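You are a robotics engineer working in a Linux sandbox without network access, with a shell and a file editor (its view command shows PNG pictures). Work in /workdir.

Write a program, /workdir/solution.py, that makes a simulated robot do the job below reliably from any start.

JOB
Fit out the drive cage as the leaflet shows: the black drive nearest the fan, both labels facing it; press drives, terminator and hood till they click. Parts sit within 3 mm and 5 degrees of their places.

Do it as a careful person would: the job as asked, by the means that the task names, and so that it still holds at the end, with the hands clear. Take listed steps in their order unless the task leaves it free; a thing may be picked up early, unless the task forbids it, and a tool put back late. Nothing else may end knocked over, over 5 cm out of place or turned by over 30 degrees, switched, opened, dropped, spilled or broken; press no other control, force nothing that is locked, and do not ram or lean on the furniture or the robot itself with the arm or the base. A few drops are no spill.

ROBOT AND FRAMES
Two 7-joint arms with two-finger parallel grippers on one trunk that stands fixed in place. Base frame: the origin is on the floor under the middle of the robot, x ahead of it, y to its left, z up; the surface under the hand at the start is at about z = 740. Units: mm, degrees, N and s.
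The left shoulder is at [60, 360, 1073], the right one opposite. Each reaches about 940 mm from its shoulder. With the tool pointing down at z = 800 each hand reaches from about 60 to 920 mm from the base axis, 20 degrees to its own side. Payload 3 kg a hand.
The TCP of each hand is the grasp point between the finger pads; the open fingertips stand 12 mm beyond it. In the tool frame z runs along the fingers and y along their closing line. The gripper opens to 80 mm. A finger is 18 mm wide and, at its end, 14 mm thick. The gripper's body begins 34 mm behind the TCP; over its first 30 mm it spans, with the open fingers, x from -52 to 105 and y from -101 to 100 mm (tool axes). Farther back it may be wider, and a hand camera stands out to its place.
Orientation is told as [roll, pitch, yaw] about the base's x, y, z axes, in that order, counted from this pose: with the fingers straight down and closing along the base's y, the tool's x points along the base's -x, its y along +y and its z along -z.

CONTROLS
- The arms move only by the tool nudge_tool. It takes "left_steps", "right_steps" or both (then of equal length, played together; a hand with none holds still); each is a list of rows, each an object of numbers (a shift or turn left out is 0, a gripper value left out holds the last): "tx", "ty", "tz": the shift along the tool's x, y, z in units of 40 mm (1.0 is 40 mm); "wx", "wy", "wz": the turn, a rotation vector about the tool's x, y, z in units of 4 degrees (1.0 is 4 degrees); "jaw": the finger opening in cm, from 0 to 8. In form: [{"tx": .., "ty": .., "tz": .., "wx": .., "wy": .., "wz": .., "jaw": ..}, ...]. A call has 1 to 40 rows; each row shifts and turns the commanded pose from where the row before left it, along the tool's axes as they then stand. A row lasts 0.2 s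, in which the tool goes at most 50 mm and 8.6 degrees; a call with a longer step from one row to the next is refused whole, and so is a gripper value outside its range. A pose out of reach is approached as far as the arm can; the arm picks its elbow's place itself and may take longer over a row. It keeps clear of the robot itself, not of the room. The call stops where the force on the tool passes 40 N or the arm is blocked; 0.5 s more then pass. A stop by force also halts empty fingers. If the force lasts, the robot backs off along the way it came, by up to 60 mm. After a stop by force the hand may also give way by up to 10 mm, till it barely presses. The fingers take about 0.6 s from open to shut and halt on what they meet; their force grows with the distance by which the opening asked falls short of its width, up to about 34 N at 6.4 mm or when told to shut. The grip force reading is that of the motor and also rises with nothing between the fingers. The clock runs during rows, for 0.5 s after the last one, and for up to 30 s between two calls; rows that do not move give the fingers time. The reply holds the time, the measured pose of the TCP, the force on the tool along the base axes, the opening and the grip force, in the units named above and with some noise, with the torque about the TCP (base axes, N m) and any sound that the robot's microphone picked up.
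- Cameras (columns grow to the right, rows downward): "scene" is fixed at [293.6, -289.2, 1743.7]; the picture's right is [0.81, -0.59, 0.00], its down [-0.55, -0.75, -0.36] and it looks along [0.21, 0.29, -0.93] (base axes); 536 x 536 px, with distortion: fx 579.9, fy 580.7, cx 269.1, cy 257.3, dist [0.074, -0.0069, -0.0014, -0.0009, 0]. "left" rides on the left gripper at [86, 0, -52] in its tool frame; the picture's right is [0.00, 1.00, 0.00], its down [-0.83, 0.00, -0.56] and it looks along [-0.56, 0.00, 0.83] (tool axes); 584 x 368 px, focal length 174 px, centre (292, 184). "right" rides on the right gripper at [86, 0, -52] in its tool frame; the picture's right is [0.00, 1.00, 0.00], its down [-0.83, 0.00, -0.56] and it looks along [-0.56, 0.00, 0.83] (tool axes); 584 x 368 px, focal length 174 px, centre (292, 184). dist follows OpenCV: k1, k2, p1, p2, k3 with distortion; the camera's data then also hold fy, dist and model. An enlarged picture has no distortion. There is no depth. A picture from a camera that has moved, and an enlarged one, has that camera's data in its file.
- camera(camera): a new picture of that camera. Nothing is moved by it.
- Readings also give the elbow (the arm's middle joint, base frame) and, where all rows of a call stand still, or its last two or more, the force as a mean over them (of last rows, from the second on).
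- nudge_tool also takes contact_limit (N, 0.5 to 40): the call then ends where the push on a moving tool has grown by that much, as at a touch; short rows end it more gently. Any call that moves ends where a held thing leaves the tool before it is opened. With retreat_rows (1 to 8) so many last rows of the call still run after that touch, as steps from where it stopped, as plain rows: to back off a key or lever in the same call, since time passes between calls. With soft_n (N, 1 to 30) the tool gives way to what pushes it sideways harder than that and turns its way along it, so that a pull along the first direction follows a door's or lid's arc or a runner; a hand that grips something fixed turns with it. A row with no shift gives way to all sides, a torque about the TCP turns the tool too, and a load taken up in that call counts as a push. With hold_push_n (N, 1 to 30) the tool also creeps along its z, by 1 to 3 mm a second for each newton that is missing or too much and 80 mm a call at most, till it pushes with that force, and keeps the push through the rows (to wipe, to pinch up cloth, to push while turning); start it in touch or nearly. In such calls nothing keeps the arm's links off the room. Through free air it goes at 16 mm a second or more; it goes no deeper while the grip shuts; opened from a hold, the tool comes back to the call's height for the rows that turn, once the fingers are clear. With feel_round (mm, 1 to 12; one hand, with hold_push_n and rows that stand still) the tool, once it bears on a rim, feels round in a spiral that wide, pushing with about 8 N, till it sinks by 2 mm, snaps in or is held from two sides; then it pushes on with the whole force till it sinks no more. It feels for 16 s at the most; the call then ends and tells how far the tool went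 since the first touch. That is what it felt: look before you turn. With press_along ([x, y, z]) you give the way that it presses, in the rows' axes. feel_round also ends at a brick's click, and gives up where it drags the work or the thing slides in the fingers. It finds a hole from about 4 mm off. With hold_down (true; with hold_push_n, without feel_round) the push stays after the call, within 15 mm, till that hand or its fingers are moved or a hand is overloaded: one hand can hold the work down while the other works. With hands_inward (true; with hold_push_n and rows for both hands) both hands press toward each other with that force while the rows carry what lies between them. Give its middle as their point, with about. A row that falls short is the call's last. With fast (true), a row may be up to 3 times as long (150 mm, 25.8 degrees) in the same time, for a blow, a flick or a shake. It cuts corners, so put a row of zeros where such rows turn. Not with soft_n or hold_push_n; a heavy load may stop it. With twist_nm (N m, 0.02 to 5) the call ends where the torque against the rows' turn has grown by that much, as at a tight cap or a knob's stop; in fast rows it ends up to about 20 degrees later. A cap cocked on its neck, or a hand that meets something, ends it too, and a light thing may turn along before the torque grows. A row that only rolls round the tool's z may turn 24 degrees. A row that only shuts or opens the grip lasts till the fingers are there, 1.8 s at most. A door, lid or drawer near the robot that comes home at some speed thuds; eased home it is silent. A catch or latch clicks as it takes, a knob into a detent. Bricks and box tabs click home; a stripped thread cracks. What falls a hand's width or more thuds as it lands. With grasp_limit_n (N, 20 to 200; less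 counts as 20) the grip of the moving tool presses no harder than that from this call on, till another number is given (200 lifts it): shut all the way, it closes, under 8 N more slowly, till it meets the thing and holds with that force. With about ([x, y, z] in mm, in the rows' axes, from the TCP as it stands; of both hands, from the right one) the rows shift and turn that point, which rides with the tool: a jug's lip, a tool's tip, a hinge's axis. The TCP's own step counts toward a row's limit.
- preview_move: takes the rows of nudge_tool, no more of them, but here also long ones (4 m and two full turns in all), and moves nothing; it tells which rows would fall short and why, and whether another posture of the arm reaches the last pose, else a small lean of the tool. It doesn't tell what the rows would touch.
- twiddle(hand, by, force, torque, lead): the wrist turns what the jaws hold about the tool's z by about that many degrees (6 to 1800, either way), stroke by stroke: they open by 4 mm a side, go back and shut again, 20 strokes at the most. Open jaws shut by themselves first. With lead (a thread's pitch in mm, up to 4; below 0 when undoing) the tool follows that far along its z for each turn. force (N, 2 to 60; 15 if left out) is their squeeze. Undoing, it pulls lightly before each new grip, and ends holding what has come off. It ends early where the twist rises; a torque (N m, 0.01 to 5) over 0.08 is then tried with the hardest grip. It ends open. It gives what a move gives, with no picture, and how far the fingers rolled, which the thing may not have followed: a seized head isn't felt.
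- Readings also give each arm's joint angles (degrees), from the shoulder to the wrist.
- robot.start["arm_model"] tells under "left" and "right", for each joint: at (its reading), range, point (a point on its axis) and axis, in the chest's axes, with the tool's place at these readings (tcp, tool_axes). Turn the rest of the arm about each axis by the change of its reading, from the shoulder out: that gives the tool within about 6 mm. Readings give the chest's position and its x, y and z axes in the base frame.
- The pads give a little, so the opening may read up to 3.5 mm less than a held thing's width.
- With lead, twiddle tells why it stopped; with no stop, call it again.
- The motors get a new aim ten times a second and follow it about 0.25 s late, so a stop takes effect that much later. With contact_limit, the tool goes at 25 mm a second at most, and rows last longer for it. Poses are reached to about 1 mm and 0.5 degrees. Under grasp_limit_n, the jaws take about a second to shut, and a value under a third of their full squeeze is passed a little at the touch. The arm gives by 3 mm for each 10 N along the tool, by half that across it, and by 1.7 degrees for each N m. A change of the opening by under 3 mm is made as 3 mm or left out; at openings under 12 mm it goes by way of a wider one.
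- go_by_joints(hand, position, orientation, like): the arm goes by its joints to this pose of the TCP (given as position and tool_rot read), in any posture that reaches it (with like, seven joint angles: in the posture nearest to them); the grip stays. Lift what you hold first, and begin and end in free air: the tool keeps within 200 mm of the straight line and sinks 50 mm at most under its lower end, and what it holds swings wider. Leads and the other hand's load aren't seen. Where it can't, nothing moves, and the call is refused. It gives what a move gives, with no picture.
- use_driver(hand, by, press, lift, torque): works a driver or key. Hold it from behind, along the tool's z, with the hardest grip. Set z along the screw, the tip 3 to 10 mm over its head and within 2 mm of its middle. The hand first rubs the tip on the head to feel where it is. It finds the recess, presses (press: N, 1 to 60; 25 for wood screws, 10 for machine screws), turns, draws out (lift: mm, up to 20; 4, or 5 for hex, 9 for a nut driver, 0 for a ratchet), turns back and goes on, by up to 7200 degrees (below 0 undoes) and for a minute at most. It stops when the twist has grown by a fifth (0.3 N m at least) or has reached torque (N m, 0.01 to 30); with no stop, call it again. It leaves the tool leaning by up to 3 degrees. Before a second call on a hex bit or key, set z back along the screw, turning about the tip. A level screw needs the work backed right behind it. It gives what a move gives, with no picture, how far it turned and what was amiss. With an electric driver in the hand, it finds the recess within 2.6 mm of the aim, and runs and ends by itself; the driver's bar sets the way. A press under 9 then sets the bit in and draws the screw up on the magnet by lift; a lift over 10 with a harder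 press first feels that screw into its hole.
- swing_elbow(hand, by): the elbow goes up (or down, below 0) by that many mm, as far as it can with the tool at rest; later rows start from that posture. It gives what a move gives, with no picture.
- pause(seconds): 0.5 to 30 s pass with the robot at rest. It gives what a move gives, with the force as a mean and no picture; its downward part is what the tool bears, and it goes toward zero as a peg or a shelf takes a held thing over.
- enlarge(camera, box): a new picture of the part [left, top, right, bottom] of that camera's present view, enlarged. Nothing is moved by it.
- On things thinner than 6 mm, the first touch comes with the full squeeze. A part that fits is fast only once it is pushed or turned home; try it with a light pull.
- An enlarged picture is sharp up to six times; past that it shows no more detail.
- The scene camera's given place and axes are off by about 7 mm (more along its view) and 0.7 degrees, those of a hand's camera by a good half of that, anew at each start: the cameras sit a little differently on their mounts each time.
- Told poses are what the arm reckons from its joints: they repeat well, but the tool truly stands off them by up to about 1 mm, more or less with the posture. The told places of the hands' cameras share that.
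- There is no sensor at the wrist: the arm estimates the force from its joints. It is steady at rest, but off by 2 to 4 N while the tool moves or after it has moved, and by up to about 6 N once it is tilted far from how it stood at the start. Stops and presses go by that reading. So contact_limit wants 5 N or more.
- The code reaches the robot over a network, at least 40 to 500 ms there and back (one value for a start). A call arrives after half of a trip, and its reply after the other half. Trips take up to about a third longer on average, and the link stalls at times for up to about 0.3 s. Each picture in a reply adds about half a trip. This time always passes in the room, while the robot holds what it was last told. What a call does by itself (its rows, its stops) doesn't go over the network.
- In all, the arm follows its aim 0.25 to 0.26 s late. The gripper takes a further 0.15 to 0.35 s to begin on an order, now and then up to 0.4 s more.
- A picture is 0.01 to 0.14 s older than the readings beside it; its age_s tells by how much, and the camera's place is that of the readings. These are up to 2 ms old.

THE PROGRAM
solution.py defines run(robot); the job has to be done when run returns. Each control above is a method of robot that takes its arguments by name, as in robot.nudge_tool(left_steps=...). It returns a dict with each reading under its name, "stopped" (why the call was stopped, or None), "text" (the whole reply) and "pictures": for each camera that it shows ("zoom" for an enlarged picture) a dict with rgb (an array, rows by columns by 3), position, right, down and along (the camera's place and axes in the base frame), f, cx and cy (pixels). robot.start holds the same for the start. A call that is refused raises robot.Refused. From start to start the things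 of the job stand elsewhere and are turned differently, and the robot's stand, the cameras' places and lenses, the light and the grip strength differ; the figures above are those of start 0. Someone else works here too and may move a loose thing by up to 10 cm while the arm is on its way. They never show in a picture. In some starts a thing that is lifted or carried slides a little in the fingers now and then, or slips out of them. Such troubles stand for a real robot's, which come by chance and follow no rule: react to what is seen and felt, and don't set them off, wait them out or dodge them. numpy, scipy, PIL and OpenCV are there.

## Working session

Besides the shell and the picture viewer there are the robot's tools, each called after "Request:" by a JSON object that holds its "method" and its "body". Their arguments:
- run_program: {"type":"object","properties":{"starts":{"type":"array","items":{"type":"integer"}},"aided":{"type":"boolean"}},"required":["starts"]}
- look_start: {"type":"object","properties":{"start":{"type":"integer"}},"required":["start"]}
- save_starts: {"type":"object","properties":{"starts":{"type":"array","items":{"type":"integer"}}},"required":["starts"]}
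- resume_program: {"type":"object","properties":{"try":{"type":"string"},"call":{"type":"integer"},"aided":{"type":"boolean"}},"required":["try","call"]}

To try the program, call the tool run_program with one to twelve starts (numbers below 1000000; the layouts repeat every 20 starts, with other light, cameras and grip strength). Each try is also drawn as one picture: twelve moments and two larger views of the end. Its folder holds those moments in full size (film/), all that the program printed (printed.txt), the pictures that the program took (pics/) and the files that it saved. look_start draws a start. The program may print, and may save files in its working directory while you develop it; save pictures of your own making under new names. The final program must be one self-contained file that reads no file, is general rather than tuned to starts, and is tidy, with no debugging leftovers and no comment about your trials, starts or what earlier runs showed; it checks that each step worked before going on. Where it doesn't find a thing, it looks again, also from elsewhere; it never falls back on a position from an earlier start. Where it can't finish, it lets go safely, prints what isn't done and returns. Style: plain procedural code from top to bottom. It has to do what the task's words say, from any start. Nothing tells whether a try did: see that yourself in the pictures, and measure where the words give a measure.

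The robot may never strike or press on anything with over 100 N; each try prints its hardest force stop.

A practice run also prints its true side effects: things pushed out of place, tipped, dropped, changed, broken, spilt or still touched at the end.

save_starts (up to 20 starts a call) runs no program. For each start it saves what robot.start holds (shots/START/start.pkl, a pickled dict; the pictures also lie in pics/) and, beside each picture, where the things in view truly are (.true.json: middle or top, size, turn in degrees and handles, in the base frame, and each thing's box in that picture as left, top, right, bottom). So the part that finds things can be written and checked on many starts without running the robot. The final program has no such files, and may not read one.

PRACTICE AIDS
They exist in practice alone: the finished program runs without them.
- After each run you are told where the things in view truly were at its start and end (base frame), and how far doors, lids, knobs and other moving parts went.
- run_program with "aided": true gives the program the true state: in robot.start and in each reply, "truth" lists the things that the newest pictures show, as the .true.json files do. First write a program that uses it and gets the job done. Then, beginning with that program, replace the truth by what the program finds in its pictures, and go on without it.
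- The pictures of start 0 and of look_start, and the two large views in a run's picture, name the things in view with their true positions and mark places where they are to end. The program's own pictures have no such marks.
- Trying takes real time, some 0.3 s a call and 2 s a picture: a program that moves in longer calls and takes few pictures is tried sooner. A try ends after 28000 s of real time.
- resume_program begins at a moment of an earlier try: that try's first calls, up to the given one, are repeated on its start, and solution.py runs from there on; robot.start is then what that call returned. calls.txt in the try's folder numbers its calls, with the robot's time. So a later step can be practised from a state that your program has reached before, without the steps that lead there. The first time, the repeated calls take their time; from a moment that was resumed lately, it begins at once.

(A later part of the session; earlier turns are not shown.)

```bash
cd /workdir && cat p1_shapes.py
```

```text
"""Fit out the drive cage: rails, silver drive, black drive, fan, filter, terminator, hood.

Every thing is a small set of bevelled blocks. Its pose is found by laying the edges of these blocks on the
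edges in the hand cameras' pictures. Poses are 4 x 4 matrices in the base frame; units are mm, degrees and N.
"""
import functools
import itertools

import cv2
import numpy as np
from scipy.optimize import least_squares, linear_sum_assignment
from scipy.spatial.transform import Rotation

# ---------------------------------------------------------------------------------------------- poses


def frame(at=(0, 0, 0), angles=(0, 0, 0)):
    pose = np.eye(4)
    pose[:3, :3] = Rotation.from_euler("xyz", angles, degrees=True).as_matrix()
    pose[:3, 3] = at
    return pose


def twist(step):
    """The pose for a shift and a rotation vector."""
    pose = frame(step[:3])
    pose[:3, :3] = Rotation.from_rotvec(step[3:], degrees=True).as_matrix()
    return pose


def untwist(pose):
    return np.r_[pose[:3, 3], Rotation.from_matrix(pose[:3, :3]).as_rotvec(degrees=True)]


def raised(pose, by, up=(0, 0, 1)):
    return frame(np.multiply(by, up)) @ pose


def carry(pose, points):
    points = np.asarray(points, float)
    return points @ pose[..., :3, :3].swapaxes(-1, -2) + (pose[:, None, :3, 3] if pose.ndim > 2 else pose[:3, 3])


def unit(vectors):
    return vectors / np.maximum(np.linalg.norm(vectors, axis=-1, keepdims=True), 1e-9)


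def dot(first, second):
    return (first * second).sum(-1, keepdims=True)


def wrap(angle):
    return (angle + 180) % 360 - 180


def heading(pose):
    return np.degrees(np.arctan2(pose[..., 1, 0], pose[..., 0, 0]))


inv = np.linalg.inv
DOWN, HALF_TURN = frame(angles=(0, 180, 0)), frame(angles=(0, 0, 180))
LOT = np.random.default_rng(0)

# --------------------------------------------------------------------------------------------- shapes

TABLE = 740.0
GREY, SLATE, CREAM, WHITE = (175, 175, 175), (85, 85, 90), (190, 186, 165), (210, 207, 195)
GREEN, STEEL, ORANGE, BLACK = (60, 85, 68), (105, 135, 155), (150, 78, 42), (50, 50, 51)
SILVER, TEAL, NAVY, PAPER = (185, 185, 185), (75, 145, 130), (85, 110, 155), (235, 232, 225)
MESH, BOARD = (120, 121, 124), (48, 115, 66)


def block(x, y, z, colour, bevel=(0, 0, 0, 0), rise=0):
    """A box; over its top `rise` mm the sides at x[0], x[1], y[0] and y[1] draw in by `bevel`."""
    inset = [*(bevel[:2] if x[0] < x[1] else bevel[1::-1]), *(bevel[2:] if y[0] < y[1] else bevel[:1:-1])]
    body = [[*sorted(x), *sorted(y), z[0], z[1] - rise, 0, 0, 0, 0, *colour]]
    return body + ([[*sorted(x), *sorted(y), z[1] - rise, z[1], *inset, *colour]] if rise else [])


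def slab(size, z, colour, at=(0, 0)):
    return block(at[0] + np.array([-.5, .5]) * size[0], at[1] + np.array([-.5, .5]) * size[1], z, colour)


def walls(outer, inner, z, colour, at=(0, 0), bevel=0, rise=0):
    (x, y), (a, b), (c, d) = at, np.divide(outer, 2), np.divide(inner, 2)
    blocks = []
    for s in (-1, 1):
        blocks += block((x + s * c, x + s * a), (y - b, y + b), z, colour, (0, bevel, bevel, bevel), rise)
        blocks += block((x - a, x + a), (y + s * d, y + s * b), z, colour, (bevel, bevel, 0, bevel), rise)
    return blocks


def cage_blocks():
    """The origin is on the table under the middle of the drive well; the fan is towards -y."""
    blocks = slab((220, 178), (0, 6), SLATE, (25, -32)) + slab((111.2, 94), (6, 12), GREEN)
    blocks += walls((117.3, 100), (111.2, 93.8), (6, 144.9), CREAM, bevel=1.3, rise=2)
    blocks += walls((124.2, 107), (116, 99), (133.8, 136.8), CREAM)
    for bay in (-25, 25):
        blocks += walls((64.7, 25.7), (47, 8), (12, 19.2), SLATE, (0, bay + 5.2))
        for s, t in itertools.product((-1, 1), (-1, 1)):
            blocks += block((s * 44.5, s * 55.6), (bay + t * 16.9, bay + t * 19.7), (12, 143.9), SLATE,
                            (0, 0, 1.2, 0), 2)
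            blocks += block((s * 44.5, s * 47), (bay + t * 14.4, bay + t * 16.9), (12, 143.9), SLATE,
                            (0, 1.2, 0, 0), 2)
    for s in (-1, 1):
        blocks += block((s * 40.4, s * 43.6), (-50, -93.3), (6, 109.7), SLATE, (1.25, 0, 0, 0), 2)
        for y, bevel in (((-50, -54.6), (0, 1.25)), ((-80.3, -83.5), (1, 1)), ((-90.1, -93.3), (1.25, 0))):
            blocks += block((s * 35.6, s * 40.4), y, (44.7, 109.7), SLATE, (0, 0, *bevel), 2)
    blocks += block((-40.4, 40.4), (-93.3, -50), (39, 44.7), SLATE)
    blocks += slab((26, 61.8), (6, 11.5), GREEN, (108.2, -87))
    blocks += walls((14.7, 48.9), (8, 42.2), (11.5, 21.5), WHITE, (108.2, -87))
    return blocks + slab((70.3, 13.2), (6, 6.3), WHITE, (0, -108)) + slab((44.2, 8.2), (6, 6.3), WHITE, (108.2, -46.9))


def rail_holder_blocks():
    blocks = slab((210.3, 180), (0, 8.6), STEEL) + block((-103.2, 103.2), (85.4, 89.1), (8.6, 26.9), STEEL)
    for x in (-78.3, -26.1, 26.1, 78.3):
        blocks += walls((14.9, 39.9), (10.1, 35.2), (8.6, 43.2), STEEL, (x, 38.1))
    blocks += walls((87.4, 32.1), (83, 27.7), (8.6, 23.1), STEEL, (-52.2, -50.2))
    return blocks + walls((87.4, 12.6), (83, 8.2), (8.6, 31.1), STEEL, (52.2, -50.2))


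def drive_holder_blocks():
    blocks = slab((200, 250.5), (0, 8.2), STEEL) + block((-98.2, 98.2), (120.7, 124.4), (8.2, 26.2), STEEL)
    for y in (24.1, 84.3):
        blocks += walls((109.1, 33.5), (104.2, 28.4), (8.2, 48.7), STEEL, (-30.1, y))
    return blocks + walls((16.7, 51.3), (7.8, 42.6), (8.2, 17.7), STEEL, (72.2, -40.1))


def rail_blocks():
    """The groove opens towards +x."""
    blocks = block((-4, 0), (-13.4, 13.4), (0, 146), ORANGE, (0, 2.2, 1.4, 1.4), 3.6)
    for s in (-1, 1):
        blocks += block((-4, 4), (s * 13.4, s * 16.5), (0, 127.8), ORANGE, (0, 0, 2, 0), 2.3)
    return blocks


def drive_blocks(colour):
    """The label faces -y; the plug hangs below the origin."""
    return (slab((101.6, 26), (0, 147), colour) + block((-39.1, 39.1), (-13.1, -13), (33.8, 134), PAPER)
            + block((-44, 44), (13, 13.1), (4, 74), BOARD) + slab((46, 7), (-7, 0), BLACK, (0, 5.2)))


def filter_blocks():
    blocks = slab((80, 6), (0, 7), WHITE) + slab((80, 6), (73, 80), WHITE) + slab((29.6, 5.7), (80, 102), WHITE)
    for x, width in ((-36.5, 7), (-11, 2), (11, 2), (36.5, 7)):
        blocks += slab((width, 6), (7, 73), WHITE, (x, 0))
    return blocks + slab((66, 4), (7, 73), MESH)


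def solid(blocks):
    """The faces of the blocks as planes, and points along the edges that stand out, with their directions."""
    rows = np.array(blocks, float)
    corners = np.array([[(b[i] + k * (1 - 2 * i) * b[6 + i], b[2 + j] + k * (1 - 2 * j) * b[8 + j], b[4 + k])
                         for k, j, i in itertools.product((0, 1), repeat=3)] for b in rows])
    normals = np.zeros((len(rows), 6, 3))
    for side in range(6):
        normals[:, side, side // 2] = 2 * (side % 2) - 1
    normals[:, :4, 2] = rows[:, 6:10] / (rows[:, 5] - rows[:, 4])[:, None]
    normals = unit(normals)
    shape = dict(normals=normals, offsets=np.einsum("bfc,bkc->bfk", normals, corners).max(2), colours=rows[:, 10:],
                 lows=corners.min(1), highs=corners.max(1), low=corners.min((0, 1)), high=corners.max((0, 1)))
    points, along = [], []
    for box, (a, bit) in itertools.product(corners, itertools.product(range(8), (1, 2, 4))):
        edge = box[a | bit] - box[a]
        length = np.linalg.norm(edge)
        if length > 1.2:
            count = max(1, int(length / (1.5 + length / 60)))
            points += [box[a] + edge * (i + .5) / count for i in range(count)]
            along += [edge / length] * count
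    points, along = np.array(points), np.array(along)
    u = unit(np.cross(along, (.37, .51, .77)))
    buried = sum(distance(shape, points + .03 * (np.cos(a) * u + np.sin(a) * np.cross(along, u))) < 0
                 for a in np.arange(24) * np.pi / 12)
    return dict(shape, points=points[buried < 12], along=along[buried < 12])


def distance(shape, points):
    """About how far the points lie outside the shape."""
    above = shape["normals"].transpose(1, 0, 2) @ points.T - shape["offsets"].T[:, :, None]
    return above.max(0).min(0)


@functools.cache
def gripper(opening):
    """The hand with its camera and fingers, in the tool frame; all but the fingers with some room to spare."""
    blocks = (slab((54, 208), (-105, -33), GREY) + block((-57, -25), (-23, 23), (-83, -42), GREY)
              + block((25, 80), (-9, 9), (-108, -67), GREY) + block((69, 113), (-19, 19), (-91, -46), GREY)
              + slab((100, 100), (-250, -105), GREY) + slab((64, 204), (-148, -105), GREY))
    return solid(blocks + finger_blocks(opening, 0))


def finger_blocks(opening, margin):
    blocks = []
    for s in (-1, 1):
        pad = s * (opening / 2 - margin / 3)
        blocks += block((-9 - margin, 9 + margin), (pad, s * (opening / 2 + 14.5 + margin)), (-10, 12 + margin), BLACK)
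        blocks += block((-10.5 - margin, 10.5 + margin), (pad + s * 6, s * (opening / 2 + 29 + margin)), (-36, -8), GREY,
                        (0, 0, 0, 13), 16)
    return blocks


SHAPES = {
    "cage": solid(cage_blocks()),
    "rail holder": solid(rail_holder_blocks()),
    "drive holder": solid(drive_holder_blocks()),
    "rail": solid(rail_blocks()),
    "silver drive": solid(drive_blocks(SILVER)),
    "black drive": solid(drive_blocks(BLACK)),
    "fan": solid(slab((80.4, 25.2), (0, 79.3), BLACK) + slab((29.8, 10.9), (79.3, 101.5), BLACK)),
    "filter": solid(filter_blocks()),
    "terminator": solid(slab((15, 47.1), (0, 30.6), TEAL) + slab((5.7, 39.7), (-6.2, 0), SILVER)),
    "hood": solid(walls((124, 106.8), (118, 100.8), (0, 32), NAVY) + slab((124, 106.8), (32, 34.3), NAVY)
                  + slab((58.2, 11.8), (34.3, 53.6), BLACK)),
}


STOCK = {
    "rail holder": {**{f"rail {i + 1}": frame((x, 38.1, 9.6), (0, 0, 180 * (x > 0)))
                       for i, x in enumerate((-78.3, -26.1, 26.1, 78.3))},
                    "fan": frame((-52.2, -50.2, 9.6)), "filter": frame((52.2, -50.2, 9.6))},
    "drive holder": {"silver drive": frame((-30.1, 84.3, 17.6)), "black drive": frame((-30.1, 24.1, 17.6)),
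                     "terminator": frame((72.2, -40.1, 19.4)), "hood": frame((-30, -65, 9.4))},
}


def joined(pieces):
    """One shape made of several, each with its pose."""
    normals = [shape["normals"] @ pose[:3, :3].T for shape, pose in pieces]
    points = np.concatenate([carry(pose, shape["points"]) for shape, pose in pieces])
    return dict(normals=np.concatenate(normals), points=points, low=points.min(0), high=points.max(0),
                offsets=np.concatenate([shape["offsets"] + n @ pose[:3, 3] for n, (shape, pose) in zip(normals, pieces)]),
                along=np.concatenate([shape["along"] @ pose[:3, :3].T for shape, pose in pieces]),
                colours=np.concatenate([shape["colours"] for shape, _ in pieces]))


def kind(name):
    return name.rstrip(" 1234")


def shape_of(name):
    return SHAPES[kind(name)]


def standing(pose, height=TABLE):
    """The pose, set upright at this height."""
    return frame((*pose[:2, 3], height), (0, 0, heading(pose)))


def middle_of(shape):
    return (shape["low"] + shape["high"]) / 2


def outline(name, pose):
    """The corners of the box round a thing."""
    return carry(pose, list(itertools.product(*zip(shape_of(name)["low"], shape_of(name)["high"]))))
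```

```bash
cd /workdir && cat p2_vision.py
```

```text
# --------------------------------------------------------------------------------------------- vision


def tint(colours):
    return np.log((colours[..., ::2] + 14) / (colours[..., 1:2] + 14))


def prepare(shot, pose, screen):
    """A picture with its gradients. `screen` lists the shapes, with poses, that ride in front of the camera."""
    image = cv2.GaussianBlur(shot["rgb"].astype(np.float32), (0, 0), .8)
    slopes = [cv2.Sobel(image, -1, *axis, scale=1 / 8) for axis in ((1, 0), (0, 1))]
    grain = np.percentile(np.sqrt((slopes[0] ** 2 + slopes[1] ** 2).mean(2)), 35)
    faint = .008 * cv2.GaussianBlur(image.mean(2), (0, 0), 2) + 1.7 * np.float32(grain) + .1
    return dict(rgb=shot["rgb"], slopes=slopes, faint=faint, tint=tint(image), pose=pose, screen=screen, f=shot["f"],
                centre=np.array([shot["cx"], shot["cy"]]) - .5, size=np.array(shot["rgb"].shape[1::-1]))


def project(picture, points):
    local = carry(inv(picture["pose"]), points)
    return picture["centre"] + picture["f"] * local[..., :2] / np.maximum(local[..., 2:], 1)


def rays_through(picture, pixels):
    return unit(np.c_[(pixels - picture["centre"]) / picture["f"], np.ones(len(pixels))]) @ picture["pose"][:3, :3].T


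def sample(image, pixels):
    return cv2.remap(image, pixels.astype(np.float32), None, cv2.INTER_LINEAR, borderMode=cv2.BORDER_CONSTANT)


def cast(scene, origin, rays):
    """How far each ray goes into the scene, and the colour and normal of the face that it meets."""
    depth, face = np.full(len(rays), np.inf), np.full((len(rays), 6), np.nan)
    for shape, pose in scene:
        middle = carry(pose, middle_of(shape)) - origin
        radius = np.linalg.norm(shape["high"] - shape["low"]) / 2
        near = np.flatnonzero(np.linalg.norm(np.cross(rays, middle), axis=1) < radius)
        normals = shape["normals"] @ pose[:3, :3].T
        gap = (shape["offsets"] + normals @ (pose[:3, 3] - origin)).astype(np.float32)
        slope = (normals @ rays[near].T + 1e-9).astype(np.float32)
        length = gap[:, :, None] / slope
        entries = np.where(slope < 0, length, 0)
        enter, leave = entries.max(1), np.where(slope < 0, np.inf, length).min(1)
        enter[(enter > leave) | (enter <= 0)] = np.inf
        hit = np.flatnonzero(enter.min(0) < depth[near])
        first = enter[:, hit].argmin(0)
        depth[near[hit]] = enter[first, hit]
        face[near[hit]] = np.c_[shape["colours"][first], normals[first, entries[first, :, hit].argmax(1)]]
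    return depth, face


def edges_in(picture, shape, pose, scene):
    """The edge points that should show: place, pixel, normal in the picture, the colours on both sides, weight."""
    eye, scene = picture["pose"][:3, 3], scene + picture["screen"] + [(shape, pose)]
    points, along = carry(pose, shape["points"]), shape["along"] @ pose[:3, :3].T
    pixels = project(picture, points)
    tangent = project(picture, points + along) - pixels
    span = np.linalg.norm(points - eye, axis=1)
    square = np.minimum(np.linalg.norm(tangent, axis=1) * span / picture["f"], 1)
    keep = np.flatnonzero((np.abs(pixels - picture["size"] / 2) < picture["size"] / 2 - 4).all(1) & (square > .1))
    keep = keep[np.linspace(0, len(keep) - 1, min(len(keep), 2200)).astype(int)]
    keep = keep[cast(scene, eye, unit(points[keep] - eye))[0] > span[keep] - .3]
    normal = unit(tangent[keep]) @ [[0, 1], [-1, 0]]
    beside = (pixels[keep] + np.multiply.outer((-2, -.3, .3, 2), normal)).reshape(-1, 2)
    faces = cast(scene, eye, rays_through(picture, beside))[1].reshape(4, len(keep), 6)
    change = (np.abs(np.diff(np.log(faces[..., :3] + 14), axis=0)).mean(2)
              + .2 * np.linalg.norm(np.diff(faces[..., 3:], axis=0), axis=2))
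    own, crowd = np.nan_to_num(change[1], nan=.5) + .03, np.nan_to_num(change[::2]).sum(0)
    weight = square[keep] * np.clip(own / .5, .3, 1) * own / (own + 2 * crowd)
    return points[keep], pixels[keep], normal, faces[::3, :, :3], weight


def matches(picture, pixels, normal, colours, reach):
    """The clearest fitting edges of the picture across each point: their offsets in pixels and their strengths."""
    offsets = np.arange(-reach, reach + 1.)
    tangent = normal @ [[0, 1], [-1, 0]]
    spots = pixels[:, None] + offsets[:, None] * normal[:, None]
    gx, gy = (sum(sample(s, spots + k * tangent[:, None]) for k in (-1.5, 0, 1.5)) / 3 for s in picture["slopes"])
    across, along = (gx * v[:, :1, None] + gy * v[:, 1:, None] for v in (normal, tangent))
    size = np.sqrt((across ** 2).mean(2))
    clear = np.maximum(size - 1.5 * np.sqrt((along ** 2).mean(2)), 0) ** 2
    strength = clear / (clear + sample(picture["faint"], spots) ** 2 + 1e-6)
    step = np.nan_to_num((colours[1] - colours[0]) / (colours.mean((0, 2))[:, None] + 14))
    agree = (unit(across) * unit(step)[:, None]).sum(2)
    strength *= 1 - np.clip(np.linalg.norm(step, axis=1, keepdims=True) - .7, 0, .7) * np.clip(.3 - agree, 0, 1)
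    for side, wanted in zip((-2.5, 2.5), tint(colours)):
        miss = np.linalg.norm(sample(picture["tint"], spots + side * normal[:, None]) - wanted[:, None], axis=2)
        allowed = .3 + .3 * np.linalg.norm(wanted, axis=1, keepdims=True)
        strength *= .3 + .7 / (1 + np.nan_to_num(miss / allowed) ** 6)
    before, peak, after = size[:, :-2], size[:, 1:-1], size[:, 2:]
    strength = strength[:, 1:-1] * (peak > before) * (peak >= after)
    place = offsets[1:-1] + np.clip((after - before) / np.maximum(4 * peak - 2 * after - 2 * before, 1e-9), -.5, .5)
    best = np.argsort(-strength, axis=1)[:, :6]
    return np.take_along_axis(place, best, 1), np.take_along_axis(strength, best, 1)


def fit(shape, guess, pictures, scene, spread, axes=None):
    """Lay the shape's edges on those of the pictures; gives the pose and the share of edges found.

    `spread` is the doubt about the guess, as three shifts and three turns in the frame `axes`.
    """
    if axes is None:
        axes = guess @ frame(middle_of(shape))
    spread, total, share = np.array(spread, float), np.zeros(6), 0
    for scale in (1, .2, .05):
        moved = [axes @ twist(total + nudge) @ inv(axes) for nudge in np.r_[np.zeros((1, 6)), np.diag(spread) / 100]]
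        parts = []
        for picture in pictures:
            points, pixels, normal, colours, weight = edges_in(picture, shape, moved[0] @ guess, scene)
            if len(points):
                rate = np.stack([((project(picture, carry(m @ inv(moved[0]), points)) - pixels) * normal).sum(1) * 100
                                 for m in moved[1:]], 1)
                reach = int(np.clip(2.5 * scale * np.linalg.norm(rate, axis=1).max(), 7, 70))
                places, strengths = matches(picture, pixels, normal, colours, reach)
                grain = np.maximum(.3 * picture["f"] / np.linalg.norm(points - picture["pose"][:3, 3], axis=1), 1)
                parts.append((rate / grain[:, None], weight, places / grain[:, None], strengths))
        if sum(part[1].sum() for part in parts) < 6:
            return guess, 0
        change, share = best_change(*map(np.concatenate, zip(*parts)), total / spread, scale)
        total += change * spread
    return axes @ twist(total) @ inv(axes) @ guess, share / np.mean([picture["clarity"] for picture in pictures])


def best_change(rate, weight, places, strengths, gone, scale):
    """The change of pose, in units of its doubt, that puts most points on edges: drawn by lot, then refined."""
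    def agreement(changes, width, rows=slice(None)):
        miss = places[rows] - (changes @ rate[rows].T)[:, :, None]
        return strengths[rows] * np.exp(-.5 * (miss / width) ** 2), miss

    def share(changes, width, rows=slice(None)):
        return agreement(changes, width, rows)[0].max(2) @ weight[rows] / weight[rows].sum()

    # Points that alone pin down some direction count for more than those of a long edge.
    leverage = (rate @ inv((rate.T * weight) @ rate / weight.sum() + np.eye(6) / 20) * rate).sum(1)
    weight = weight * np.sqrt(leverage + .5)
    width = max(1.5, .18 * scale * np.linalg.norm(rate, axis=1).mean())
    changes = np.zeros((1, 6))
    if scale > .1:
        drawn = np.random.default_rng(0).normal(size=(int(2000 * scale), 6)) * scale
        merit = share(drawn, width, slice(None, None, 1 + len(rate) // 200))
        changes = np.r_[changes, drawn[np.argsort(-merit)[:int(4 + 16 * scale)]]]
    for width in np.r_[np.geomspace(width, 1, 8), .9, .9]:
        pull, miss = agreement(changes, width)
        trust = pull * (weight * 120 / weight.sum() / width ** 2)[:, None] / (pull.sum(2, keepdims=True) + .2)
        normal = (rate.T * trust.sum(2)[:, None]) @ rate + np.eye(6)
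        changes += np.linalg.solve(normal, ((trust * miss).sum(2) @ rate - changes - gone)[:, :, None])[:, :, 0]
    shares = share(changes, 1.2)
    best = np.argmax(shares - .003 * ((changes + gone) ** 2).sum(1))
    return changes[best], shares[best]


def search(shape, height, picture, around, radius, count):
    """Likely poses of an upright shape with its origin at this height, by its level edges as seen from above."""
    above = np.array([0, 0, 1e4])
    span = np.linalg.norm(shape["points"] - above, axis=1)
    top = np.flatnonzero((cast([(shape, np.eye(4))], above, unit(shape["points"] - above))[0] > span - 3)
                         & (np.abs(shape["along"][:, 2]) < .01))
    top = top[np.linspace(0, len(top) - 1, min(len(top), 200)).astype(int)]
    points, lengthwise = shape["points"][top], np.abs(shape["along"][top, 0]) > .5
    extent = np.linalg.norm(points[:, :2], axis=1).max()
    cell = np.clip(extent / 55, 1.2, 2.5)
    inner, rim = int(radius / cell), int(extent / cell) + 2
    grid = np.stack(np.meshgrid(*[np.arange(-inner - rim, inner + rim + 1) * cell] * 2), 2) + around[:2]
    levels = np.round(points[:, 2] / 3).astype(int)
    layers = {}
    for level in set(levels):
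        spots = project(picture, np.dstack([grid, np.full(grid.shape[:2], height + 3. * level)]))
        gx, gy = (sample(s, spots) for s in picture["slopes"])
        dx, dy = (gx * d[..., :1] + gy * d[..., 1:] for d in np.gradient(spots, axis=(1, 0)))
        turn, power = ((dx + 1j * dy) ** 2).sum(2), (gx ** 2 + gy ** 2).mean(2)
        clear = power / (power + 4 * sample(picture["faint"], spots) ** 2 + 1e-6)
        layers[level] = (clear * turn / (np.abs(turn) + 1e-12)).astype(np.complex64)
    found = []
    for yaw in np.arange(0, 360, 3):
        score, answers = np.zeros((2 * inner + 1,) * 2, np.float32), {}
        for level, layer in layers.items():
            aligned = (layer * np.complex64(np.exp(-2j * np.radians(yaw)))).real
            for flag in (False, True):
                answer = np.maximum(-aligned if flag else aligned, 0)
                answers[level, flag] = cv2.dilate(answer * answer * answer, np.ones((3, 3)))
        shifts = np.round(carry(frame(angles=(0, 0, yaw)), points)[:, :2] / cell).astype(int) + rim
        for (x, y), level, flag in zip(shifts, levels, lengthwise):
            score += answers[level, flag][y:y + len(score), x:x + len(score)]
        score = cv2.GaussianBlur(score, (0, 0), .8)
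        for y, x in np.argwhere((score == cv2.dilate(score, np.ones((9, 9)))) & (score > .6 * score.max())):
            found.append((score[y, x], yaw, *grid[y + rim, x + rim]))
    poses = []
    for _, yaw, x, y in sorted(found, reverse=True):
        if all(np.hypot(*(pose[:2, 3] - (x, y))) > 10 or abs(wrap(heading(pose) - yaw)) > 15 for pose in poses):
            poses.append(frame((x, y, height), (0, 0, yaw)))
        if len(poses) == count:
            break
    return poses


def likeness(picture, colours, scene):
    """At half size: how much more each pixel looks like each colour than like the known scene; the scene's depth."""
    image = np.log(cv2.resize(picture["rgb"].astype(np.float32), None, None, .5, .5, cv2.INTER_AREA) + 14)
    rays = rays_through(picture, np.argwhere(image[..., 0])[:, ::-1] * 2 + .5)
    hits = [cast(scene + picture["screen"], picture["pose"][:3, 3], some) for some in np.array_split(rays, 8)]
    depth, face = (np.concatenate(part).reshape(*image.shape[:2], -1) for part in zip(*hits))
    bare = np.isinf(depth[..., 0])
    face[bare] = (*GREY, 0, 0, 1)
    image -= np.median(image[bare], 0) - np.log(np.add(GREY, 14))

    def odds(colour, shade):
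        wanted = np.log(colour + 14)
        miss, doubt = image - wanted, .025 + .2 * wanted.std(-1)
        return np.exp(-.5 * ((miss.mean(2) - shade) / .35) ** 2 - .5 * (miss.std(2) / doubt) ** 2)

    known, maps = odds(face[..., :3], .55 * face[..., 5] - .5) + .05, []
    for colour in colours:
        expected = cv2.dilate((face[..., :3] == colour).all(2).astype(np.uint8), np.ones((3, 3)))
        maps.append(np.minimum(.6 - known / (odds(colour, -.1) + known), 1 - expected))
    return np.array(maps), depth[..., 0]


def skin(shape):
    """Points spread over a shape's faces, counted from its middle, with their colours and normals."""
    size, samples = shape["high"] - shape["low"], []
    for way in np.r_[np.eye(3), -np.eye(3)]:
        rays = unit(size * LOT.uniform(-.5, .5, (int(70 / abs(size @ way) / (1 / size).sum()) + 3, 3)) - 3e3 * way)
        depth, face = cast([(shape, np.eye(4))], middle_of(shape) + 3e3 * way, rays)
        met = np.isfinite(depth)
        samples.append(np.c_[3e3 * way + rays[met] * depth[met, None], face[met]])
    return np.split(np.concatenate(samples), 3, axis=1)


def locate(shape, pictures, scene, around, radius, count):
    """Likely poses of a shape that may lie anyhow: those at which it covers blots of its colours in all pictures."""
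    half = (shape["high"] - shape["low"]) / 2
    points, colours, normals = skin(shape)
    colours, paint, counts = np.unique(colours, axis=0, return_inverse=True, return_counts=True)
    ring = np.array([p for p in itertools.product((-1, -.6, 0, .6, 1), repeat=3) if (np.abs(p) == 1).sum() == 2])
    ring = ring * half + np.trunc(ring) * 5
    views = [(picture, *likeness(picture, colours, scene)) for picture in pictures]

    def read(picture, maps, depth, spots, layer=0):
        x, y = np.moveaxis(np.round(project(picture, spots) / 2 - .25).astype(int), -1, 0)
        inside = (x >= 0) & (y >= 0) & (x < depth.shape[1]) & (y < depth.shape[0])
        x, y, span = x * inside, y * inside, np.linalg.norm(spots - picture["pose"][:3, 3], axis=-1)
        return maps[layer, y, x] * inside * (depth[y, x] > span - 3)

    def merit(states):
        axes = Rotation.from_rotvec(states[:, 3:]).as_matrix()
        spots, beside = (local @ axes.transpose(0, 2, 1) + states[:, None, :3] for local in (points, ring))
        astray = np.abs(states[:, :2] - around[:2]).max(1) - radius
        total = -np.maximum(TABLE - 1 - spots[..., 2].min(1), astray).clip(0) / 10
        for picture, maps, depth in views:
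            eye = (picture["pose"][:3, 3] - states[:, None, :3]) @ axes
            facing = np.maximum(unit(eye[:, 0]) @ normals.T, 0)
            ends = [(side * half - eye) / (ring - eye) for side in (-1, 1)]
            outside = np.minimum(*ends).max(2) > np.maximum(*ends).min(2)
            total += (read(picture, maps, depth, spots, paint.ravel()) * facing).sum(1) / 50
            total -= (read(picture, np.maximum(maps.max(0), 0)[None], depth, beside) * outside).sum(1) / 40
        return total

    cloud, odds = LOT.uniform((-radius, -radius, 0), (radius, radius, 200), (300000, 3)) + (*around[:2], TABLE), 0
    for picture, maps, depth in views:
        blots = cv2.blur(maps[counts > len(points) / 8].max(0), (3, 3))
        too_wide = np.ones([int(np.median(half) * picture["f"] / 250) + 6] * 2)
        odds += read(picture, (blots - cv2.morphologyEx(blots, cv2.MORPH_OPEN, too_wide).clip(0))[None], depth, cloud)
    odds = odds.clip(0) ** 3 + 1e-9
    states = np.c_[LOT.choice(cloud, 1500, p=odds / odds.sum()), Rotation.from_quat(LOT.normal(size=(1500, 4))).as_rotvec()]
    merits = merit(states)
    for step in np.geomspace(18, 1.5, 90):
        change = LOT.normal(size=states.shape) * LOT.uniform(0, 1.2 * step, (len(states), 1))
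        turns = Rotation.from_rotvec(change[:, 3:] * 1.3 / np.linalg.norm(half)) * Rotation.from_rotvec(states[:, 3:])
        tried = np.c_[states[:, :3] + change[:, :3], turns.as_rotvec()]
        scores = merit(tried)
        states, merits = np.where((scores > merits)[:, None], tried, states), np.maximum(scores, merits)
        keep = np.argsort(-merits)[:int(len(merits) * .97) + 3]
        states, merits = states[keep], merits[keep]
    best = []
    for state in states:
        if len(best) < count and all(np.linalg.norm((state - other)[:3]) > 15 for other in best):
            best.append(state)
    return [twist(np.r_[state[:3], np.degrees(state[3:])]) @ frame(-middle_of(shape)) for state in best]
```

```bash
cd /workdir && cat p3_motion.py
```

```text
# --------------------------------------------------------------------------------------------- motion

NOW = {}  # the robot and its latest readings
ARMS = {"left": dict(side=1), "right": dict(side=-1)}
OTHER = {"left": "right", "right": "left"}
WORLD = {}  # the pose of each thing that is not in a hand
BASE = {}  # for each part, the holder or cage that it stands on; None if it lies loose
HINTS = {}  # for a part that has slipped out, the poses at which it may have come to rest
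CLICKED = set()


class Trouble(Exception):
    """A step did not go as planned."""


def call(control, **arguments):
    try:
        reply = getattr(NOW["robot"], control)(**arguments)
    except NOW["robot"].Refused as refusal:
        raise Trouble(f"{control} was refused: {refusal}") from refusal
    NOW.update(reply)
    NOW["clicks"] += any(sound in str(reply.get("heard")) for sound in ("snap", "click"))
    return reply


def tool(hand):
    return frame(NOW[hand + "_position"], NOW[hand + "_tool_rot"]) @ DOWN


def pose_of(base):
    return WORLD[base] if base else np.eye(4)


def camera_pose(shot):
    pose = frame(shot["position"])
    pose[:3, :3] = Rotation.from_matrix(np.transpose([shot["right"], shot["down"], shot["along"]])).as_matrix()
    return pose


def wake(robot):
    NOW.update(robot.start, robot=robot, clicks=0)
    for notes in (WORLD, BASE, HINTS, CLICKED):
        notes.clear()
    for hand, arm in ARMS.items():
        shot = robot.start["pictures"][hand]
        shoulder = NOW["chest position"] + np.dot(robot.start["arm_model"][hand]["point"][0], NOW["chest axes"])
        ground = np.median(shot["rgb"], (0, 1)) + 1  # mostly the grey table, so it tells the camera's colour cast
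        arm.update(aim=tool(hand), shoulder=shoulder, camera=inv(tool(hand)) @ camera_pose(shot), mount=np.eye(4),
                   lens={key: shot[key] for key in ("f", "cx", "cy")}, size=np.array(shot["rgb"].shape[1::-1]),
                   balance=np.float32((1.02, 1, .94) * (ground[1] / ground)), clarity=.8, held=None)
    NOW["wall"] = ARMS["right"]["shoulder"][1] - 190  # the y beyond which the room is not taken to be free


def posture(hand, pose):
    """The arm at this tool pose, elbow up: elbow, wrist, the span from shoulder to wrist and the wrist's angles."""
    shoulder, (x, y, axis, tcp) = ARMS[hand]["shoulder"], np.moveaxis(pose[..., :3, :], -1, 0)
    forearm = unit(tcp - shoulder)
    for _ in range(4):
        out = unit(forearm - axis * dot(forearm, axis))
        wrist = tcp - 207 * axis - 88 * out
        way = unit(wrist - shoulder)
        span, up = dot(wrist - shoulder, way), unit((0, 0, 1) - way * way[..., 2:])
        near = (span ** 2 + 326.6 ** 2 - 392.8 ** 2) / (2 * span)
        elbow = shoulder + near * way + np.sqrt(np.maximum(326.6 ** 2 - near ** 2, 0)) * up
        forearm = unit(wrist - elbow - 82 * up)
    roll, bend = np.arccos(np.clip([dot(unit(np.cross(forearm, axis)), np.cross(up, way)), dot(forearm, axis)], -1, 1))
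    turn = -ARMS[hand]["side"] * np.arctan2(dot(out, y), -dot(out, x))
    return elbow, wrist, span[..., 0], np.degrees([roll, bend, turn])[..., 0]


def within_reach(hand, pose, span=706):
    """The pose, drawn level towards the shoulder as far as the arm needs."""
    for _ in range(3):
        inward = unit((ARMS[hand]["shoulder"] - pose[:3, 3]) * (1, 1, 0))
        pose = frame(inward * max(posture(hand, pose)[2] - span, 0)) @ pose
    return pose


def stance(hand, pose):
    """Position, roll, pitch and yaw, with the yaw counted within the wrist's range."""
    roll, pitch, yaw = Rotation.from_matrix((pose @ DOWN)[:3, :3]).as_euler("xyz", degrees=True)
    x, y, _ = pose[:3, 3] - ARMS[hand]["shoulder"]
    middle = np.degrees(np.arctan2(y, x)) - 45 * ARMS[hand]["side"]
    return np.r_[pose[:3, 3], roll, pitch, middle + wrap(yaw - middle)]


def line(hand, start, goal, step=40, eased=True):
    """Poses one row apart from `start` to `goal`."""
    a, b = stance(hand, start), stance(hand, goal)
    rows = max(np.linalg.norm((b - a)[:3]) / step, np.abs(b - a)[3:].sum() / 7.5)
    count = int(rows) + (3 if eased and rows > .3 else 1)
    pace = np.minimum(np.minimum(np.arange(count) + 1, count - np.arange(count)), 3 if eased else 1) / 3
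    return [frame(s[:3], s[3:]) @ DOWN for s in a + np.outer(np.cumsum(pace) / pace.sum(), b - a)]


def follow(hand, poses, jaw=None, **options):
    """Take the tool through poses that are one row apart; tells why it stopped, if it did."""
    arm = ARMS[hand]
    for first in range(0, len(poses), 40):
        batch = poses[first:first + 40]
        steps = [untwist(inv(a) @ b) / (40, 40, 40, 4, 4, 4) for a, b in zip([arm["aim"]] + batch, batch)]
        rows = [dict(zip(("tx", "ty", "tz", "wx", "wy", "wz"), step.tolist())) for step in steps]
        if jaw is not None:
            rows[0]["jaw"] = min(jaw / 10, 8)
        stopped = call("nudge_tool", **{hand + "_steps": rows}, **options)["stopped"]
        arm["aim"] = tool(hand) if stopped else batch[-1]
        if arm["held"] and NOW[hand + "_width"] < arm["width"] - 2:
            name, arm["held"] = arm["held"], None
            WORLD[name], BASE[name] = pose_of(BASE[name]) @ arm["origin"], None
            HINTS[name] = [standing(tool(hand) @ arm["grip"], TABLE - shape_of(name)["low"][2]), arm["goal"]]
            raise Trouble(f"the {name} slipped out of the fingers")
        if stopped:
            return stopped
    return None


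def glide(hand, poses, jaw=None):
    """A move through free air, which has to arrive."""
    stopped = follow(hand, poses, jaw)
    miss = untwist(inv(poses[-1]) @ tool(hand))
    if np.linalg.norm(miss[:3]) > 2.5 or np.linalg.norm(miss[3:]) > 1.5:
        ARMS[hand]["aim"] = tool(hand)
    if stopped or np.linalg.norm(miss[:3]) > 8 or np.linalg.norm(miss[3:]) > 4:
        raise Trouble(f"the {hand} arm did not arrive ({stopped or 'out of reach'})")


def move(hand, goal, step=40, jaw=None):
    glide(hand, line(hand, ARMS[hand]["aim"], goal, step), jaw)


def creep(hand, by, limit, up=(0, 0, 1)):
    """A straight move up or down, slowest near both ends, that ends at a push of `limit`; tells whether it did."""
    start, way = ARMS[hand]["aim"], [0]
    while way[-1] < abs(by):
        way.append(min(way[-1] + (4.9 if 26 < way[-1] < abs(by) - 18 else 2.2), abs(by)))
    stopped = follow(hand, [raised(start, np.sign(by) * gone, up) for gone in way[1:]], contact_limit=limit)
    if "row's line" in str(stopped):
        ARMS[hand]["aim"] = raised(start, (tool(hand) - start)[:3, 3] @ up, up)
    return bool(stopped)


def descend(hand, goal):
    """Level to above the goal, then down to it; nothing may be in the way."""
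    drop = max(ARMS[hand]["aim"][2, 3] - goal[2, 3], 0)
    move(hand, raised(goal, drop), 15)
    if drop > 0 and creep(hand, -drop, 8):
        move(hand, raised(ARMS[hand]["aim"], 8))
        raise Trouble(f"the {hand} hand met something on its way down")


def settle(hand, goal, tip):
    """Bring the point `tip` of the tool frame onto its place at `goal`, by the running mean of the arm's misses."""
    for count in (1, 2, 3):
        miss = carry(goal, tip) - carry(tool(hand), tip)
        if np.linalg.norm(miss[:2]) < .4 and abs(miss[2]) < 1:
            return
        move(hand, frame(miss / max(count - .5, 1)) @ ARMS[hand]["aim"])


def bear(hand, force):
    """Shift the aim by as much as the arm gives, so that the force on the tool comes close to this one."""
    axes, aim = tool(hand)[:3, :3], ARMS[hand]["aim"]
    shift = axes @ ((NOW[hand + "_force"] - force) @ axes * (.13, .13, .29))
    follow(hand, [frame(shift * part) @ aim for part in (.5, 1, 1, 1, 1)])


def jaws(hand, opening):
    follow(hand, [ARMS[hand]["aim"]], opening)
    follow(hand, [ARMS[hand]["aim"]] * 2)
    return NOW[hand + "_width"]


def ceiling():
    """A height a little above all things."""
    return max([outline(name, place)[:, 2].max() for name, place in WORLD.items()] + [TABLE + 165]) + 22


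def aloft(pose, load=None):
    """The pose, raised so that the hand and its load (name and grip) pass over all things."""
    points = gripper(80)["points"] if load is None else np.r_[gripper(80)["points"], outline(*load)]
    return raised(pose, max(ceiling() - carry(pose, points)[:, 2].min(), 0))


def load_of(hand):
    return (ARMS[hand]["held"], ARMS[hand]["grip"]) if ARMS[hand]["held"] else None


def straighten(hand):
    """Turns of the hand draw the elbow aside; bring it back to the top, with the tool where it is."""
    joints, (x, y, _) = np.array(NOW[hand + "_joint angles"]), tool(hand)[:3, 3] - ARMS[hand]["shoulder"]
    if abs(joints[2]) > 15:
        joints[[0, 2]] = np.degrees(np.arctan2(y, x)), 0
        call("go_by_joints", hand=hand, position=NOW[hand + "_position"], orientation=NOW[hand + "_tool_rot"],
             like=joints.tolist())
        ARMS[hand]["aim"] = tool(hand)


def travel(hand, goal, jaw=None):
    """Up and across to above the goal, with the other arm out of the way. Empty fingers take the opening."""
    start, load = ARMS[hand]["aim"], load_of(hand)
    if not np.allclose(goal, parking(hand)):
        park(OTHER[hand])
    up = within_reach(hand, aloft(start, load))
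    path = [] if np.allclose(start, up, atol=.5) else line(hand, start, up)
    if not load:
        if path:
            glide(hand, path)
        straighten(hand)
        path = []
    for pose in line(hand, up, aloft(goal, load), 36):
        path += line(hand, ([ARMS[hand]["aim"]] + path)[-1], within_reach(hand, aloft(pose, load)), 48, False)
    glide(hand, path, None if load else jaw)
    if not load:
        straighten(hand)


def parking(hand):
    """The left hand waits out to its side, the right one short of the wall."""
    shoulder = ARMS[hand]["shoulder"]
    aside = 280 if hand == "left" else NOW["wall"] + 190 - shoulder[1]
    return frame(shoulder + (0, 0, 77), (0, 0, np.degrees(np.arcsin(aside / 480)))) @ frame((480, 0, 0)) @ DOWN


def park(hand):
    if np.linalg.norm((ARMS[hand]["aim"] - parking(hand))[:3, 3]) > 20:
        travel(hand, parking(hand))


def clearance(hand, pose, opening, things):
    """The least gap between the hand or forearm at this pose and the things or the bounds of the free room."""
    body = gripper(opening)
    elbow, wrist = posture(hand, pose)[:2]
    forearm = wrist + np.outer(np.linspace(0, 1, 9), elbow - wrist)
    points = carry(pose, body["points"][::3])
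    bounds = np.array([(0, 0, 1), (0, 1, 0), (-.81, 0, .58), (0, -.71, .71)])
    sides = (0, NOW["wall"], 0, WORLD["rail holder"][1, 3] + 400)
    limits = (bounds * [(NOW["back"], y, TABLE) for y in sides]).sum(1)
    gap = (np.minimum((carry(pose, body["points"]) @ bounds.T).min(0), (forearm @ bounds.T).min(0) - 65) - limits).min()
    for name, place in things.items():
        shape = shape_of(name)
        if gap > 0 and np.linalg.norm(place[:2, 3] - pose[:2, 3]) < 450:
            gap = min(gap, distance(shape, carry(inv(place), points)).min(),
                      distance(shape, carry(inv(place), forearm)).min() - 65,
                      distance(body, carry(inv(pose) @ place, shape["points"][::2])).min())
    return gap
```

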